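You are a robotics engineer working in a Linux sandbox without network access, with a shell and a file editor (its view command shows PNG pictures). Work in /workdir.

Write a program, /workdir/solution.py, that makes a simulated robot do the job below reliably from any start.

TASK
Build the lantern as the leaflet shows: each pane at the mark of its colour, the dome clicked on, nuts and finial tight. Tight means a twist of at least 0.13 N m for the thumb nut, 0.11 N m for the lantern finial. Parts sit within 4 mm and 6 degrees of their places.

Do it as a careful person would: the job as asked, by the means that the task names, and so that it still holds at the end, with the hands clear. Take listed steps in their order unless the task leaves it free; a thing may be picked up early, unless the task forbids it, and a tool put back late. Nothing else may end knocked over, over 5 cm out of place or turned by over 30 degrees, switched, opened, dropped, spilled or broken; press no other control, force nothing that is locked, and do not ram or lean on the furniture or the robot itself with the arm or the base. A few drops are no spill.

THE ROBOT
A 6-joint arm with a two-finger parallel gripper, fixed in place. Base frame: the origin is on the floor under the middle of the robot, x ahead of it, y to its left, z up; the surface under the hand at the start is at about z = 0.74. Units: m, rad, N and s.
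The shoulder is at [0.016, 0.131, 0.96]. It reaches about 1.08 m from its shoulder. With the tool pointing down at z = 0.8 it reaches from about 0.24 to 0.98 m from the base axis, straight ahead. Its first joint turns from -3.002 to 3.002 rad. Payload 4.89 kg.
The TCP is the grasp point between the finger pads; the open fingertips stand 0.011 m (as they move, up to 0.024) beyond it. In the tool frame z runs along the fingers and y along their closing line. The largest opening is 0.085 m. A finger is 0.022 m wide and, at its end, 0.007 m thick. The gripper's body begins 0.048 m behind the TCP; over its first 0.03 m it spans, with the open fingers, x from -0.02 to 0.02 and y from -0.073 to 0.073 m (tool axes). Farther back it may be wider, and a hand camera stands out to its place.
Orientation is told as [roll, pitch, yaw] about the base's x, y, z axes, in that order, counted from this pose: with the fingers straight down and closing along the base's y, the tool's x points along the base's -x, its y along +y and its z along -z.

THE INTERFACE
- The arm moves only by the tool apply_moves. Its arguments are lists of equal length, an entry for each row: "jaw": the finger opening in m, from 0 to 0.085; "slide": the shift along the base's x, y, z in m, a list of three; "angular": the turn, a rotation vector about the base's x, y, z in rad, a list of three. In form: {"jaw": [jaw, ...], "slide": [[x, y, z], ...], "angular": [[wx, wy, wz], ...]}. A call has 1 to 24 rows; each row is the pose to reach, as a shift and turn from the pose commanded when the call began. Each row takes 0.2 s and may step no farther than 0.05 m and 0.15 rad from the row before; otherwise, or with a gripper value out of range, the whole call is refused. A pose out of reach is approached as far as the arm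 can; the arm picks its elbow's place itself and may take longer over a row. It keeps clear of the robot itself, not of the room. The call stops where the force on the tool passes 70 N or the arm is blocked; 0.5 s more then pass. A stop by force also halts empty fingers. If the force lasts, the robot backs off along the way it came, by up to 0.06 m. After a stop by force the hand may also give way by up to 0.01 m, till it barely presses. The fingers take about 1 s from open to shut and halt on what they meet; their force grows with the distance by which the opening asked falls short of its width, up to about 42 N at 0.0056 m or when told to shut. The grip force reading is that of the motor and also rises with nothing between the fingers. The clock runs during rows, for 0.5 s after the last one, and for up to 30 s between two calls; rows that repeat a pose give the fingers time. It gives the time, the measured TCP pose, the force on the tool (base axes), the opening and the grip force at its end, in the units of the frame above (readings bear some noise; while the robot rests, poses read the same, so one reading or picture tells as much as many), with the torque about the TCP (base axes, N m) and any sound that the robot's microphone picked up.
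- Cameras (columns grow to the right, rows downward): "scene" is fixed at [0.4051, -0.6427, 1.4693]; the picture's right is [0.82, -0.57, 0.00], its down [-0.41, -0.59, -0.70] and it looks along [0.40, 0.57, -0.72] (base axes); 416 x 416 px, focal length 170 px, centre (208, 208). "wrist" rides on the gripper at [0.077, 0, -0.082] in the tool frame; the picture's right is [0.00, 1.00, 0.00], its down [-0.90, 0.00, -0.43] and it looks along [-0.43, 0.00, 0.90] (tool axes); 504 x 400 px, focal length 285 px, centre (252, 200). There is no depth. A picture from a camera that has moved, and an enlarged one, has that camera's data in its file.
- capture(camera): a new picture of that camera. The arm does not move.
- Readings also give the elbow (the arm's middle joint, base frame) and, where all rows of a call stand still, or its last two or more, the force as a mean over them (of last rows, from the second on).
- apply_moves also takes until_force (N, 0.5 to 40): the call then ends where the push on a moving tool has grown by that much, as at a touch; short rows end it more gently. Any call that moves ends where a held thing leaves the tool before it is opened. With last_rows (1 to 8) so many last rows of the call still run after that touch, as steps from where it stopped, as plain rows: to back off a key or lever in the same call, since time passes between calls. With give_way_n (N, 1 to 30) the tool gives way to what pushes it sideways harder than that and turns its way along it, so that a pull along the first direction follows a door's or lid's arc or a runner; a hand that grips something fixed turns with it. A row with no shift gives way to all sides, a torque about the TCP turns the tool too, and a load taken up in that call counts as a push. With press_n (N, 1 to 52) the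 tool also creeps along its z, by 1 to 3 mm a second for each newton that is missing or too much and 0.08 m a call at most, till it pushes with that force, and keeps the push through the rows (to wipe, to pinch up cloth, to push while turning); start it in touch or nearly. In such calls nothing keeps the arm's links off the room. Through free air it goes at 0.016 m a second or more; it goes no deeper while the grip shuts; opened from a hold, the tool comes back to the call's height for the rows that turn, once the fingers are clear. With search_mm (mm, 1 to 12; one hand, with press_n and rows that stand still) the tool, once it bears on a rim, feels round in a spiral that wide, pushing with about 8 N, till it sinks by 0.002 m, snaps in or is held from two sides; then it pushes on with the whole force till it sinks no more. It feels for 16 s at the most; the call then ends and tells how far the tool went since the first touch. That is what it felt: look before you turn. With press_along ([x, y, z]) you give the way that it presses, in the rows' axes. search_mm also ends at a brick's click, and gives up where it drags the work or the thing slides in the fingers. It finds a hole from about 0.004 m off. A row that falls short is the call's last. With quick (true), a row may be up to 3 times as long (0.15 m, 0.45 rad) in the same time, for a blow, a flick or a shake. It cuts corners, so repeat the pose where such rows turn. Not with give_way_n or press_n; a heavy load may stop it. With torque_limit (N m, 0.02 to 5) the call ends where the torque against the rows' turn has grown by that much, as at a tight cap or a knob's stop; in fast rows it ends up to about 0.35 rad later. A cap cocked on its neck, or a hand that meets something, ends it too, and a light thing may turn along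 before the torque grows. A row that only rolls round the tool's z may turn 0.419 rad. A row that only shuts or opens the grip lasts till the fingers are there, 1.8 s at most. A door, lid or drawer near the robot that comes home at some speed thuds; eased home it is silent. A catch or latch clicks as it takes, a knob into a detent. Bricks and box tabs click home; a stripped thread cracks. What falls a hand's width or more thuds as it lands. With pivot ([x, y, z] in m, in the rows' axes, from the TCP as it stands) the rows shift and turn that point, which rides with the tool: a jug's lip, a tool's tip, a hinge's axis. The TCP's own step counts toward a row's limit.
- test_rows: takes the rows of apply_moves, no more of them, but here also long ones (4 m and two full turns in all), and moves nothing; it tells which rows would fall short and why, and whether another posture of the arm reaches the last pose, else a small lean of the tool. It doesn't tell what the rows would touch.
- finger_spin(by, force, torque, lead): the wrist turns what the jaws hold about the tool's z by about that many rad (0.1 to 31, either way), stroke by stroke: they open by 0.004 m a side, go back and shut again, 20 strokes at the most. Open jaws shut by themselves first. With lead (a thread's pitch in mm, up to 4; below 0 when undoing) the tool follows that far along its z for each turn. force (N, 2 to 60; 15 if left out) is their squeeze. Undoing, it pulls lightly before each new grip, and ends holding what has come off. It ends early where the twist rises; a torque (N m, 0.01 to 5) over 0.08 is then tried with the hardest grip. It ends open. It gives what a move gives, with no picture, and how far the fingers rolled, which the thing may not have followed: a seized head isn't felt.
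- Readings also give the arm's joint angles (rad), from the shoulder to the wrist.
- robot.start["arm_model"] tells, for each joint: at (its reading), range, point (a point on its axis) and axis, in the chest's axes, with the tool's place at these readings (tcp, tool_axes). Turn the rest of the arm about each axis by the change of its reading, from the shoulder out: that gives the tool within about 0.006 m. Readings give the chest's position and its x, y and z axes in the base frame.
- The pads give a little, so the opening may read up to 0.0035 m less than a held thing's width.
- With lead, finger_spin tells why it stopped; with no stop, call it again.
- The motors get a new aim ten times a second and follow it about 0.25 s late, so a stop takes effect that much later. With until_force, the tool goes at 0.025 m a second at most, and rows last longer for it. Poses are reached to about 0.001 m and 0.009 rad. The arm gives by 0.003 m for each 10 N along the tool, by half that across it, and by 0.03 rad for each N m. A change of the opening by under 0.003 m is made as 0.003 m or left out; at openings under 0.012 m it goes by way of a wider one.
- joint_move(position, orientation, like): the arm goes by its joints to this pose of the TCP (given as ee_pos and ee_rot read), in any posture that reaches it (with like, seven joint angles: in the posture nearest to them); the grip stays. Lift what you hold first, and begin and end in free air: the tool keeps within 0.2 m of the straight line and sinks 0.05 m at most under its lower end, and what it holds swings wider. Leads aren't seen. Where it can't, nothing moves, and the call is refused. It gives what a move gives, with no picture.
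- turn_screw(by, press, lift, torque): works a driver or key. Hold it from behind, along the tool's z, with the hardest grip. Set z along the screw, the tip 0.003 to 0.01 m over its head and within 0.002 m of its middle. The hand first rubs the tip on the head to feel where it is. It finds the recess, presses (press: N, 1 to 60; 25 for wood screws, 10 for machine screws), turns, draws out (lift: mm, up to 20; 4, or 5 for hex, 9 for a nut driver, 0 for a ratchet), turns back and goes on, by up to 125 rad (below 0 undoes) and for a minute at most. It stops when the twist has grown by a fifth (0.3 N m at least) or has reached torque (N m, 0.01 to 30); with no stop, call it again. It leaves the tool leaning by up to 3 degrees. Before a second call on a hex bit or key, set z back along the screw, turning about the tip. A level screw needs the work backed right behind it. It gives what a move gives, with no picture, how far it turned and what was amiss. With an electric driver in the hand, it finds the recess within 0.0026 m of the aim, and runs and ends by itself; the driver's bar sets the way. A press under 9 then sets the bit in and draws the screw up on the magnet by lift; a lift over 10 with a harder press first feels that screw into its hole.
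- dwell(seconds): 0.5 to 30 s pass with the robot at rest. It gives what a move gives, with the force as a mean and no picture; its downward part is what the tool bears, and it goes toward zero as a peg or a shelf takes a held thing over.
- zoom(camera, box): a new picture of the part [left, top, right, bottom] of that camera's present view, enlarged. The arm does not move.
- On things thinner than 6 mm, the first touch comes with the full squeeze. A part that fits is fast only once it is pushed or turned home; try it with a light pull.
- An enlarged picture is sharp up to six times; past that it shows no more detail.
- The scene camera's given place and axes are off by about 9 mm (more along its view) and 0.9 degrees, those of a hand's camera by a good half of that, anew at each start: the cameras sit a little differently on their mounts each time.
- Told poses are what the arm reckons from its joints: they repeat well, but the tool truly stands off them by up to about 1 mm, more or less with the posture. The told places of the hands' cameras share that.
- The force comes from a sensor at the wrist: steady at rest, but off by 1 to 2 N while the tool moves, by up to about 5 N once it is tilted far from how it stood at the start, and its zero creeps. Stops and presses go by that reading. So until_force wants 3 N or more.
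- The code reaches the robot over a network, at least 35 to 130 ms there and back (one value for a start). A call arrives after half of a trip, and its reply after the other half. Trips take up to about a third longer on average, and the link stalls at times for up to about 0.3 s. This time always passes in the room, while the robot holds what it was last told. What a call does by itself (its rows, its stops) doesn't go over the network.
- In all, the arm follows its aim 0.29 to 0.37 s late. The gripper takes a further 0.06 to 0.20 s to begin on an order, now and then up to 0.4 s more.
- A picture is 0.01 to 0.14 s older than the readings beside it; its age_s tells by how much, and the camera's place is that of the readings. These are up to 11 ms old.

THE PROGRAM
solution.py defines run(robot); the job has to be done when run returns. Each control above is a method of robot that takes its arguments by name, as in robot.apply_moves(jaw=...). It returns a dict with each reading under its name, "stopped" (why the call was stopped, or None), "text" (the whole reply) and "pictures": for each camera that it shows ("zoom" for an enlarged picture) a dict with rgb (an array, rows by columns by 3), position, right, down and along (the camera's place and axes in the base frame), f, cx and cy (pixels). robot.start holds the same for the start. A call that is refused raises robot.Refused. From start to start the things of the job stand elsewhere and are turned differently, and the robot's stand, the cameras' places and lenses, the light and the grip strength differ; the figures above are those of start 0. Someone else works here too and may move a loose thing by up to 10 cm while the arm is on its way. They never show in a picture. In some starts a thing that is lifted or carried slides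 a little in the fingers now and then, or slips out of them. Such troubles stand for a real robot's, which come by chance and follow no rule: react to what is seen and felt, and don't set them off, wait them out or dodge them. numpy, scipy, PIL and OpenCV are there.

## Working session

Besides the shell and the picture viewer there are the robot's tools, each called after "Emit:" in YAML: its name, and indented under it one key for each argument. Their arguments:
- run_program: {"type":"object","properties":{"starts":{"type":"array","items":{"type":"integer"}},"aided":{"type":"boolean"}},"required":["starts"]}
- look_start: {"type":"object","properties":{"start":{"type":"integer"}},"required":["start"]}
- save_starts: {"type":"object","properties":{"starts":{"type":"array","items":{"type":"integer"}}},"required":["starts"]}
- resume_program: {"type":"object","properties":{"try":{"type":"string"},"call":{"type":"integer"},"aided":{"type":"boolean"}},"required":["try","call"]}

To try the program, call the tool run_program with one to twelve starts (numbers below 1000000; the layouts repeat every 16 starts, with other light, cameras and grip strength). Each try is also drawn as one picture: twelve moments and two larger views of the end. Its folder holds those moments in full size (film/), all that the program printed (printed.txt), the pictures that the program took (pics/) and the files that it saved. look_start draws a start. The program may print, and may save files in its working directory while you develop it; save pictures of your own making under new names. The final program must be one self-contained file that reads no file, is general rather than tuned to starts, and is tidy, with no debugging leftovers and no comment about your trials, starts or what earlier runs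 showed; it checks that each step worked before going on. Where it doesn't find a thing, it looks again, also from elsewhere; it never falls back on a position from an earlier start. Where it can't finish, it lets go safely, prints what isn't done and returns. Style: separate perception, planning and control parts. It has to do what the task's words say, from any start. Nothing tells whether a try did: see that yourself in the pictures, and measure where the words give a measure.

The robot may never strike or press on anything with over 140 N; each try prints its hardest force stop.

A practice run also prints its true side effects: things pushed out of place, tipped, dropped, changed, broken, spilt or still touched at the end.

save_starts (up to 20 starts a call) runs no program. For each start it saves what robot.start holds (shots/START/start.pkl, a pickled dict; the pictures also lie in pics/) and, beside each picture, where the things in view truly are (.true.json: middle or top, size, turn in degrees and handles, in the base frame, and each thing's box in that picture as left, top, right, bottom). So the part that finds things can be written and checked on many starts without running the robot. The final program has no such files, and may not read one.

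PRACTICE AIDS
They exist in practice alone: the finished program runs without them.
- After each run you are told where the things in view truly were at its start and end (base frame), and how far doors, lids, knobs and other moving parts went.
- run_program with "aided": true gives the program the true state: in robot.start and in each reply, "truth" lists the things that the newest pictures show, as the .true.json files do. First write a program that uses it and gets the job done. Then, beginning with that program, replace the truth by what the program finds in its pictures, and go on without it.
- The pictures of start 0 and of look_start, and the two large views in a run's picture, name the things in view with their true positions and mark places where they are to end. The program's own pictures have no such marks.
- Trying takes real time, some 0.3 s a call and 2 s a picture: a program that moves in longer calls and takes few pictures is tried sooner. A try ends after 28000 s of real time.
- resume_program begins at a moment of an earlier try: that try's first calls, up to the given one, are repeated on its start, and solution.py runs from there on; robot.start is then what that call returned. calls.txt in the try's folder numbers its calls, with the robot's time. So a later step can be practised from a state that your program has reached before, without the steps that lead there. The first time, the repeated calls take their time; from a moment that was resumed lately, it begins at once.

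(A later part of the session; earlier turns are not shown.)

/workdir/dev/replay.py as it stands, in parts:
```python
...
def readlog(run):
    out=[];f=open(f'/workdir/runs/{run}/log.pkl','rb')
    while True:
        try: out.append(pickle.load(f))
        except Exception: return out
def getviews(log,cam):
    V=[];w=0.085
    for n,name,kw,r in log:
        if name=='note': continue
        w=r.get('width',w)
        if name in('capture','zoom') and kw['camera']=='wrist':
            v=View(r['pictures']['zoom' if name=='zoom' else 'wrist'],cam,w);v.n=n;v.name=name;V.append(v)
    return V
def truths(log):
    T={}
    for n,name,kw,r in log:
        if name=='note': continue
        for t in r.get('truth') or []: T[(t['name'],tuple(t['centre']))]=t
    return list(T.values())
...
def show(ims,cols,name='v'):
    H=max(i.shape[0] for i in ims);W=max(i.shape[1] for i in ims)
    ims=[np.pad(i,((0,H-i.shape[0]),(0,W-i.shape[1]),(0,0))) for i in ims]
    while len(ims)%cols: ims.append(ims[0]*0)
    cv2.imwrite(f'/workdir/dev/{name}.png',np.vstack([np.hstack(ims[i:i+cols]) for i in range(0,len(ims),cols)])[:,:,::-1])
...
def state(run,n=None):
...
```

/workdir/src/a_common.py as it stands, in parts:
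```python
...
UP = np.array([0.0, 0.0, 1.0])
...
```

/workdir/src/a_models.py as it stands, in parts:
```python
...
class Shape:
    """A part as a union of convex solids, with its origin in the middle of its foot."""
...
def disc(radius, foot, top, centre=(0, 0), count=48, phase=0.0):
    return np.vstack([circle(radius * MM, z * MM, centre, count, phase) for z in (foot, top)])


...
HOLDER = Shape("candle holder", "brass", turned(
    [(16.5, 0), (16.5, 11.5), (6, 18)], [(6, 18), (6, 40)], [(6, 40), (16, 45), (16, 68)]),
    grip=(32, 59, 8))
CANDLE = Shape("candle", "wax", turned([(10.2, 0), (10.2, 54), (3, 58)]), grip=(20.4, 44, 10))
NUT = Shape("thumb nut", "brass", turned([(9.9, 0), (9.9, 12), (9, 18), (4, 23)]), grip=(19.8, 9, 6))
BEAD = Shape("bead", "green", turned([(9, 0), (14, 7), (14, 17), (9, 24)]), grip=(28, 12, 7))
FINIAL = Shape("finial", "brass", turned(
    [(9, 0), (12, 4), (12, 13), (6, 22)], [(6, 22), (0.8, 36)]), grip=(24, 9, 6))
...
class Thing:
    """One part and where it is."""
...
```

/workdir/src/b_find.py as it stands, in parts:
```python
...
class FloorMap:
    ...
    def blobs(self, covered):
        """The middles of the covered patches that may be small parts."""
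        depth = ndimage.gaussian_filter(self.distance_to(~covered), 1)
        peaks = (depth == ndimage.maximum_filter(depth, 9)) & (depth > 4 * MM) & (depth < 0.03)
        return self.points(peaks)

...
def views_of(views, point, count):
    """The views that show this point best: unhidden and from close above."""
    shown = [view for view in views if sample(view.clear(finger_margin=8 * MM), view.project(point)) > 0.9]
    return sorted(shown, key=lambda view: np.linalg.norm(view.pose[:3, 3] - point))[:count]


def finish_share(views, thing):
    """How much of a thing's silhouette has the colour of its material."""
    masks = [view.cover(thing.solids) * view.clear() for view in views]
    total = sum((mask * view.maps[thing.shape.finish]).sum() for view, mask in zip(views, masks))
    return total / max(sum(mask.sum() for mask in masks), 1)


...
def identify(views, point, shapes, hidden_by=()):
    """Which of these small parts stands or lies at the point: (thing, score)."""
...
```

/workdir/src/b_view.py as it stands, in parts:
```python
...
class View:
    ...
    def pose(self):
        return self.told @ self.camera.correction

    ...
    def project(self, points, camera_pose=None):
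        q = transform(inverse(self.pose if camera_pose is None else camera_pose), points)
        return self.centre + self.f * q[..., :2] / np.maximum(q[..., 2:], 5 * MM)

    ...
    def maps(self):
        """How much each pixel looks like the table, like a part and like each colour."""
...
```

Emit:
run_program:
  starts: [17,19,26,28,31]
  aided: true

```text
start 17: the program ran to its end; ended at 103 s after 57 calls; force stops 0; side effects: none; picture: runs/010_start17/film.png
truly, at the start (base frame, m): lantern cage middle [0.618, 0.35, 0.807], turned -111.0 degrees; lantern pane middle [0.526, 0.76, 0.798], turned 15.0 degrees; lantern pane middle [0.544, 0.69, 0.798], turned 15.0 degrees; lantern pane middle [0.563, 0.621, 0.798], turned 15.0 degrees; lantern pane middle [0.581, 0.551, 0.798], turned 15.0 degrees; lantern pane middle [0.724, 0.627, 0.798], turned -9.0 degrees; lantern crown middle [0.615, 0.116, 0.75], turned -86.0 degrees; lantern dome middle [0.819, 0.079, 0.804], turned -82.0 degrees
truly, at the end (base frame, m): lantern cage middle [0.618, 0.35, 0.807], turned -111.0 degrees; lantern pane middle [0.526, 0.76, 0.798], turned 15.0 degrees; lantern pane middle [0.544, 0.69, 0.798], turned 15.0 degrees; lantern pane middle [0.563, 0.621, 0.798], turned 15.0 degrees; lantern pane middle [0.581, 0.551, 0.798], turned 15.0 degrees; lantern pane middle [0.746, 0.769, 0.798], turned -9.0 degrees; lantern pane middle [0.735, 0.698, 0.798], turned -9.0 degrees; lantern pane middle [0.724, 0.627, 0.798], turned -9.0 degrees; lantern pane middle [0.713, 0.555, 0.798], turned -9.0 degrees; candle holder middle [0.812, 0.513, 0.774], turned 178.0 degrees; short candle middle [0.798, 0.36, 0.769], turned -22.0 degrees; lantern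 crown middle [0.615, 0.116, 0.75], turned -86.0 degrees; lantern dome middle [0.819, 0.079, 0.804], turned -82.0 degrees; pane holder middle [0.553, 0.655, 0.755], turned -75.0 degrees; pane holder middle [0.729, 0.662, 0.755], turned -99.0 degrees
table 0.739480694211175 [-0.2  0.1  0.7] time_s: 52.5
ee_pos: [0.3771, 0.6799, 0.7635]
ee_rot: [0.003, 0.002, 0.949]
ft_force: [0.0, 0.0, 0.7]
ft_torque: [-0.01, 0.01, 0.0]
width: 0.0
gripper_force: 28.0
joint angles: [0.953, 0.86, 0.0, 1.342, 2.201, 1.567, 0.003]
elbow: [0.2409, 0.2669, 1.237]
joints allow a turn about the tool's z of: [2.967, -2.967]
chest position: [0.0001, -0.0001, 0.96]
chest axes: [[1.0, 0.0, 0.0], [0.0, 1.0, 0.0], [0.0, 0.0, 1.0]]
stopped in row 6: the force on the tool changed by as much as was asked; the commanded pose now lies on the row's line, as far along as the tool got
--- [49] t=84 bearings
['cage', 'crown', 'dome', 'rack', 'rack', 'bead', 'candle', 'finial', 'candle holder', 'thumb nut', 'thumb nut']

start 19: the program ran to its end; ended at 96 s after 55 calls; force stops 0; side effects: none; picture: runs/010_start19/film.png
truly, at the start (base frame, m): lantern cage middle [0.589, 0.354, 0.807], turned -108.0 degrees; lantern pane middle [0.57, 0.74, 0.798], turned 2.0 degrees; lantern pane middle [0.572, 0.668, 0.798], turned 2.0 degrees; lantern pane middle [0.574, 0.596, 0.798], turned 2.0 degrees; lantern pane middle [0.577, 0.524, 0.798], turned 2.0 degrees; lantern pane middle [0.699, 0.796, 0.798], turned -8.0 degrees; lantern pane middle [0.689, 0.725, 0.798], turned -8.0 degrees; lantern pane middle [0.678, 0.653, 0.798], turned -8.0 degrees; lantern pane middle [0.668, 0.582, 0.798], turned -8.0 degrees; candle holder middle [0.389, 0.395, 0.774], turned -170.0 degrees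; short candle middle [0.892, -0.072, 0.769], turned -36.0 degrees; lantern crown middle [0.578, 0.12, 0.75], turned -83.0 degrees; thumb nut middle [0.54, -0.041, 0.751], turned -102.0 degrees; thumb nut middle [0.359, 0.036, 0.751], turned -159.0 degrees; lantern dome middle [0.917, 0.097, 0.804], turned 164.0 degrees; lantern finial middle [0.587, -0.072, 0.752], turned -26.0 degrees
truly, at the end (base frame, m): lantern cage middle [0.589, 0.354, 0.807], turned -108.0 degrees; lantern pane middle [0.57, 0.74, 0.798], turned 2.0 degrees; lantern pane middle [0.572, 0.668, 0.798], turned 2.0 degrees; lantern pane middle [0.574, 0.596, 0.798], turned 2.0 degrees; lantern pane middle [0.577, 0.524, 0.798], turned 2.0 degrees; lantern pane middle [0.699, 0.796, 0.798], turned -8.0 degrees; lantern pane middle [0.689, 0.725, 0.798], turned -8.0 degrees; lantern pane middle [0.678, 0.653, 0.798], turned -8.0 degrees; lantern pane middle [0.668, 0.582, 0.798], turned -8.0 degrees; short candle middle [0.892, -0.072, 0.769], turned -36.0 degrees; lantern dome middle [0.917, 0.097, 0.804], turned 164.0 degrees; pane holder middle [0.573, 0.632, 0.755], turned -88.0 degrees; pane holder middle [0.683, 0.689, 0.755], turned -98.0 degrees
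table 0.740942590955787 [-0.1  0.   0.6] time_s: 47.8
ee_pos: [0.3772, 0.6803, 0.7647]
ee_rot: [0.0, -0.006, 0.951]
ft_force: [0.3, 0.1, 0.7]
ft_torque: [-0.03, 0.07, 0.02]
width: 0.0
gripper_force: 28.5
joint angles: [0.955, 0.857, 0.0, 1.347, 2.211, 1.571, 0.003]
elbow: [0.2401, 0.2661, 1.2379]
joints allow a turn about the tool's z of: [2.967, -2.967]
chest position: [0.0002, 0.0, 0.9599]
chest axes: [[1.0, 0.0, 0.0], [0.0, 1.0, 0.0], [0.0, 0.0, 1.0]]
stopped in row 3: the force on the tool changed by as much as was asked; the commanded pose now lies on the row's line, as far along as the tool got
--- [47] t=78 bearings
['cage', 'crown', 'dome', 'rack', 'rack', 'candle', 'bead', 'candle holder', 'thumb nut', 'finial', 'thumb nut', 'thumb nut', 'thumb nut']

start 26: the program ran to its end; ended at 103 s after 58 calls; force stops 0; side effects: none; picture: runs/010_start26/film.png
truly, at the start (base frame, m): lantern cage middle [0.662, 0.291, 0.807], turned -176.0 degrees; lantern pane middle [0.461, 0.703, 0.798], turned 24.0 degrees; lantern pane middle [0.49, 0.638, 0.798], turned 24.0 degrees; lantern pane middle [0.519, 0.572, 0.798], turned 24.0 degrees; lantern pane middle [0.548, 0.506, 0.798], turned 24.0 degrees; lantern pane middle [0.642, 0.746, 0.798], turned 13.0 degrees; lantern pane middle [0.659, 0.676, 0.798], turned 13.0 degrees; lantern pane middle [0.675, 0.606, 0.798], turned 13.0 degrees; lantern pane middle [0.691, 0.536, 0.798], turned 13.0 degrees; candle holder middle [0.835, 0.634, 0.774], turned 102.0 degrees; short candle middle [0.682, 0.466, 0.769], turned 4.0 degrees; lantern crown middle [0.633, 0.069, 0.75], turned -86.0 degrees; lantern bead middle [0.95, 0.007, 0.752], turned 54.0 degrees; thumb nut middle [0.374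, 0.013, 0.751], turned -52.0 degrees; thumb nut middle [0.506, -0.026, 0.751], turned 21.0 degrees; thumb nut middle [0.709, -0.064, 0.751], turned -80.0 degrees
truly, at the end (base frame, m): lantern cage middle [0.662, 0.291, 0.807], turned -176.0 degrees; lantern pane middle [0.461, 0.703, 0.798], turned 24.0 degrees; lantern pane middle [0.49, 0.638, 0.798], turned 24.0 degrees; lantern pane middle [0.519, 0.572, 0.798], turned 24.0 degrees; lantern pane middle [0.548, 0.506, 0.798], turned 24.0 degrees; lantern pane middle [0.642, 0.746, 0.798], turned 13.0 degrees; lantern pane middle [0.659, 0.676, 0.798], turned 13.0 degrees; lantern pane middle [0.675, 0.606, 0.798], turned 13.0 degrees; lantern pane middle [0.691, 0.536, 0.798], turned 13.0 degrees; candle holder middle [0.835, 0.634, 0.774], turned 102.0 degrees; short candle middle [0.682, 0.466, 0.769], turned 4.0 degrees; lantern crown middle [0.633, 0.069, 0.75], turned -86.0 degrees; lantern dome middle [0.83, 0.033, 0.804], turned -91.0 degrees; pane holder middle [0.504, 0.605, 0.755], turned -66.0 degrees; pane holder middle [0.667, 0.641, 0.755], turned -77.0 degrees
table 0.7395736824495323 [ 0.   0.5 -0.3] time_s: 50.3
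ee_pos: [0.3351, 0.5892, 0.7635]
ee_rot: [-0.003, 0.003, 0.922]
ft_force: [-0.2, 0.2, 0.0]
ft_torque: [-0.03, -0.03, 0.01]
width: 0.0
gripper_force: 23.7
joint angles: [0.927, 0.681, 0.0, 1.702, 2.379, 1.574, 0.005]
elbow: [0.2148, 0.218, 1.29]
joints allow a turn about the tool's z of: [2.967, -2.967]
chest position: [0.0002, -0.0, 0.96]
chest axes: [[1.0, 0.0, 0.0], [0.0, 1.0, 0.0], [0.0, 0.0, 1.0]]
stopped in row 5: the force on the tool changed by as much as was asked; the commanded pose now lies on the row's line, as far along as the tool got
--- [49] t=82 bearings
['cage', 'crown', 'dome', 'rack', 'rack', 'thumb nut', 'candle', 'bead', 'candle holder', 'thumb nut', 'thumb nut', 'thumb nut', 'finial']

start 28: the program ran to its end; ended at 102 s after 56 calls; force stops 0; side effects: none; picture: runs/010_start28/film.png
truly, at the start (base frame, m): lantern cage middle [0.35, 0.558, 0.807], turned -129.0 degrees; lantern pane middle [-0.035, 0.725, 0.798], turned 61.0 degrees; lantern pane middle [0.028, 0.69, 0.798], turned 61.0 degrees; lantern pane middle [0.091, 0.656, 0.798], turned 61.0 degrees; lantern pane middle [0.154, 0.621, 0.798], turned 61.0 degrees; lantern pane middle [0.089, 0.892, 0.798], turned 37.0 degrees; lantern pane middle [0.133, 0.835, 0.798], turned 37.0 degrees; lantern pane middle [0.176, 0.777, 0.798], turned 37.0 degrees; lantern pane middle [0.219, 0.72, 0.798], turned 37.0 degrees; short candle middle [0.276, 0.387, 0.769], turned 47.0 degrees; lantern crown middle [0.543, 0.4, 0.75], turned 40.0 degrees; lantern bead middle [0.757, 0.175, 0.752], turned -9.0 degrees; thumb nut middle [0.512, 0.19, 0.751], turned 89.0 degrees; thumb nut middle [0.61, 0.292, 0.751], turned -24.0 degrees; thumb nut middle [0.739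, 0.384, 0.751], turned -78.0 degrees; thumb nut middle [0.708, 0.26, 0.751], turned -113.0 degrees
truly, at the end (base frame, m): lantern cage middle [0.35, 0.558, 0.807], turned -129.0 degrees; lantern pane middle [-0.035, 0.725, 0.798], turned 61.0 degrees; lantern pane middle [0.028, 0.69, 0.798], turned 61.0 degrees; lantern pane middle [0.091, 0.656, 0.798], turned 61.0 degrees; lantern pane middle [0.154, 0.621, 0.798], turned 61.0 degrees; lantern pane middle [0.089, 0.892, 0.798], turned 37.0 degrees; lantern pane middle [0.133, 0.835, 0.798], turned 37.0 degrees; lantern pane middle [0.176, 0.777, 0.798], turned 37.0 degrees; lantern pane middle [0.219, 0.72, 0.798], turned 37.0 degrees; candle holder middle [0.407, 0.888, 0.774], turned 74.0 degrees; short candle middle [0.276, 0.387, 0.769], turned 47.0 degrees; lantern crown middle [0.543, 0.4, 0.75], turned 40.0 degrees; lantern bead middle [0.757, 0.175, 0.752], turned -9.0 degrees; lantern dome middle [0.564, 0.63, 0.804], turned -45.0 degrees; pane holder middle [0.06, 0.673, 0.755], turned -29.0 degrees; pane holder middle [0.154, 0.806, 0.755], turned -53.0 degrees
table 0.7404439278294656 [0.7 0.  0.5] time_s: 47.1
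ee_pos: [0.0606, 0.4991, 0.7641]
ee_rot: [0.002, -0.003, 1.292]
ft_force: [0.0, -0.6, 0.7]
ft_torque: [0.07, 0.0, 0.01]
width: 0.0
gripper_force: 26.6
joint angles: [1.297, 0.443, 0.0, 2.169, 2.616, 1.569, 0.005]
elbow: [0.1031, 0.1771, 1.344]
joints allow a turn about the tool's z of: [2.967, -2.967]
chest position: [0.0001, -0.0001, 0.96]
chest axes: [[1.0, 0.0, 0.0], [0.0, 1.0, 0.0], [0.0, 0.0, 1.0]]
stopped in row 5: the force on the tool changed by as much as was asked; the commanded pose now lies on the row's line, as far along as the tool got
--- [47] t=78 bearings
['cage', 'crown', 'dome', 'rack', 'rack', 'candle', 'bead', 'candle holder', 'thumb nut', 'thumb nut', 'finial', 'thumb nut', 'thumb nut']

start 31: the program ran to its end; ended at 93 s after 53 calls; force stops 0; side effects: none; picture: runs/010_start31/film.png
truly, at the start (base frame, m): lantern cage middle [0.761, 0.45, 0.807], turned 90.0 degrees; lantern pane middle [0.52, 0.819, 0.798], turned 18.0 degrees; lantern pane middle [0.541, 0.75, 0.798], turned 18.0 degrees; lantern pane middle [0.563, 0.681, 0.798], turned 18.0 degrees; lantern pane middle [0.585, 0.613, 0.798], turned 18.0 degrees; lantern pane middle [0.735, 0.832, 0.798], turned -8.0 degrees; lantern pane middle [0.725, 0.761, 0.798], turned -8.0 degrees; lantern pane middle [0.716, 0.69, 0.798], turned -8.0 degrees; lantern pane middle [0.706, 0.618, 0.798], turned -8.0 degrees; candle holder middle [0.81, 0.647, 0.774], turned 22.0 degrees; short candle middle [0.76, 0.321, 0.769], turned 37.0 degrees; lantern crown middle [0.48, 0.339, 0.75], turned 37.0 degrees; lantern bead middle [0.802, 0.077, 0.752], turned 111.0 degrees; thumb nut middle [0.53, 0.027, 0.751], turned -143.0 degrees; thumb nut middle [0.598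, 0.069, 0.751], turned -167.0 degrees; thumb nut middle [0.739, 0.166, 0.751], turned -80.0 degrees
truly, at the end (base frame, m): lantern cage middle [0.761, 0.45, 0.807], turned 90.0 degrees; lantern pane middle [0.52, 0.819, 0.798], turned 18.0 degrees; lantern pane middle [0.541, 0.75, 0.798], turned 18.0 degrees; lantern pane middle [0.563, 0.681, 0.798], turned 18.0 degrees; lantern pane middle [0.585, 0.613, 0.798], turned 18.0 degrees; lantern pane middle [0.735, 0.832, 0.798], turned -8.0 degrees; lantern pane middle [0.725, 0.761, 0.798], turned -8.0 degrees; lantern pane middle [0.716, 0.69, 0.798], turned -8.0 degrees; lantern pane middle [0.706, 0.618, 0.798], turned -8.0 degrees; candle holder middle [0.81, 0.647, 0.774], turned 22.0 degrees; short candle middle [0.76, 0.321, 0.769], turned 37.0 degrees; lantern crown middle [0.48, 0.339, 0.75], turned 37.0 degrees; lantern dome middle [0.883, 0.217, 0.804], turned -5.0 degrees; pane holder middle [0.552, 0.716, 0.755], turned -72.0 degrees; pane holder middle [0.72, 0.725, 0.755], turned -98.0 degrees
table 0.7398295007912867 [0.7 0.6 0.3] time_s: 43.8
ee_pos: [0.4341, 0.5329, 0.7637]
ee_rot: [0.005, 0.002, 0.754]
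ft_force: [0.2, 0.1, 0.7]
ft_torque: [0.0, -0.01, 0.01]
width: 0.0
gripper_force: 32.9
joint angles: [0.749, 0.681, 0.0, 1.7, 2.379, 1.566, -0.003]
elbow: [0.2509, 0.187, 1.29]
joints allow a turn about the tool's z of: [2.967, -2.967]
chest position: [-0.0001, 0.0, 0.96]
chest axes: [[1.0, 0.0, 0.0], [0.0, 1.0, 0.0], [0.0, 0.0, 1.0]]
stopped in row 5: the force on the tool changed by as much as was asked; the commanded pose now lies on the row's line, as far along as the tool got
--- [45] t=74 bearings
['cage', 'crown', 'dome', 'rack', 'rack', 'candle', 'candle holder', 'thumb nut', 'thumb nut', 'bead', 'finial', 'thumb nut', 'thumb nut']
```

```bash
cd /workdir/dev; python3 t_find.py 009_start0 010_start{17,19,26,28,31}
```

```text
009_start0 12 cage:1 crown:1 dome:1 rack:1 rack:0 bead:1 thumb :1 thumb :1 thumb :1 thumb :0 candle:0 finial(L):1 candle:0 t 6.2 z 0.7400 b 0.187
     [-0.0004  0.0002  0.    ] 1.0 [('yellow', 1.0), ('blue', 0.98), ('red', 1.0), ('green', 1.0)]
     [-0.0007  0.0002  0.    ] 1.0 [('green', 1.0), ('red', 1.0), ('yellow', 1.0), ('blue', 0.98)]
010_start17 10 cage:1 crown:1 dome:1 rack:1 rack:1 bead:1 candle:1 finial(L):1 candle:1 thumb :1 thumb :1 t 5.3 z 0.7395 b 0.184
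     [-0.0013 -0.0002  0.    ] 1.0 [('blue', 1.0), ('yellow', 1.0), ('red', 1.0), ('green', 1.0)]
     [-0.0012 -0.0005  0.    ] 1.0 [('yellow', 1.0), ('blue', 1.0), ('red', 1.0), ('green', 1.0)]
010_start19 12 cage:1 crown:1 dome:1 rack:0 rack:0 candle:0 bead:0 candle:1 thumb :1 finial(L):1 thumb :1 thumb :1 thumb :1 t 5.5 z 0.7409 b 0.170
     [-0.0005 -0.0007  0.    ] 0.9 [('blue', 1.0), ('yellow', 1.0), ('red', 1.0), ('green', 1.0)]
     [-0.0011 -0.0002  0.    ] 1.0 [('yellow', 1.0), ('blue', 1.0), ('red', 1.0), ('green', 1.0)]
010_start26 12 cage:1 crown:1 dome:1 rack:0 rack:1 thumb :1 candle:1 bead:0 candle:1 thumb :0 thumb :0 thumb :1 finial? t 5.1 z 0.7396 b 0.171
     [-0.0002 -0.0004  0.    ] 1.0 [('yellow', 1.0), ('blue', 0.99), ('red', 1.0), ('green', 1.0)]
     [-0.0022 -0.0008  0.    ] 1.0 [('green', 1.0), ('red', 1.0), ('yellow', 1.0), ('blue', 1.0)]
010_start28 12 cage:1 crown:2 dome:2 rack:2 rack:1 candle:0 bead:1 candle:2 thumb :2 thumb :2 finial(L):1 thumb :1 thumb :1 t 9.5 z 0.7404 b 0.174
     [-0.0002 -0.0004  0.    ] 1.0 [('yellow', 1.0), ('blue', 1.0), ('red', 1.0), ('green', 1.0)]
     [-0.0007 -0.0005  0.    ] 1.0 [('green', 1.0), ('red', 1.0), ('yellow', 1.0), ('blue', 0.99)]
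010_start31 12 cage:1 crown:1 dome:3 rack:1 rack:1 candle:1 candle:2 thumb :1 thumb :2 bead:1 finial(L):1 thumb :0 thumb :1 t 5.5 z 0.7398 b 0.178
     [-0.0001 -0.0001  0.    ] 1.0 [('blue', 1.0), ('yellow', 1.0), ('red', 1.0), ('green', 1.0)]
     [-0.0006 -0.0001  0.    ] 1.0 [('yellow', 1.0), ('blue', 1.0), ('red', 1.0), ('green', 1.0)]
```

View /workdir/dev/v.png

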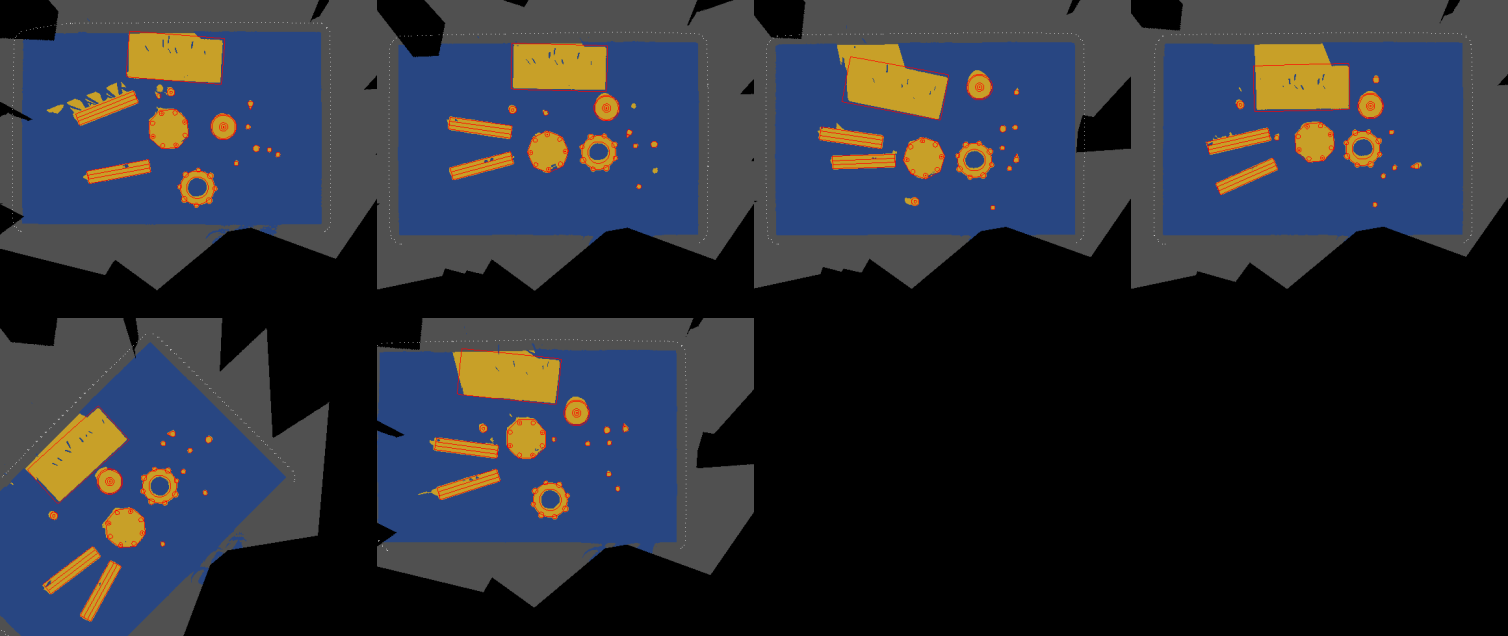

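```bash
cd /workdir/dev; cat > t3.py <<'E'
from replay import *
ims=[]
for run in('010_start17','010_start26'):
  log=readlog(run);cam,sc=state(run);V=getviews(log,cam);S=[v for v in V if v.name=='capture']
  print([(t['name'][-4:],t['centre'][:2]) for t in truths(log) if 'nut' in t['name'] or 'fin' in t['name']])
  B=sc.floor.blobs(sc.floor.covered)
  for p in [b for b in B if b[1]<-.1]:
    vs=views_of(S,p,3);t,s=identify(vs,p,[HOLDER,CANDLE,NUT,BEAD,FINIAL]);print(p,[v.n for v in vs],t,t and t.position,s,finish_share(vs, Thing(Shape("", 'brass', [disc(6, 4, 16)]), pose(p))))
    for v in vs:
        u,w=v.project(p+.01*UP).astype(int)
        crop=lambda a:cv2.resize(np.pad(a,[(20,20),(20,20)]+[(0,0)]*(a.ndim-2))[w:w+40,u:u+40],None,fx=3,fy=3)
        ims.append(np.hstack([crop(v.rgb),np.dstack([crop(v.maps['wax'])*255,crop(v.maps['brass'])*255,crop(v.maps['table'])*255])]).astype(np.uint8))
show(ims,6)
E
python3 t3.py
```

```text
[(' nut', [0.456, -0.07]), (' nut', [0.53, -0.143]), (' nut', [0.646, -0.055]), ('nial', [0.7, -0.023]), (' nut', [0.829, -0.046])]
[ 0.531  -0.144   0.7395] [3, 5] thumb nut [ 0.5306 -0.1431  0.7395] 0.38284922 0.91410255
[ 0.651  -0.141   0.7395] [17, 15, 5] bead [ 0.652  -0.1408  0.7395] 0.9696969696969697 0.0
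[(' nut', [0.374, 0.013]), (' nut', [0.506, -0.026]), (' nut', [0.709, -0.064]), (' nut', [0.544, -0.078])]
[ 0.555  -0.183   0.7396] [3, 5] finial [ 0.5521 -0.1891  0.7516] 0.7457627118644068 0.9954571
```

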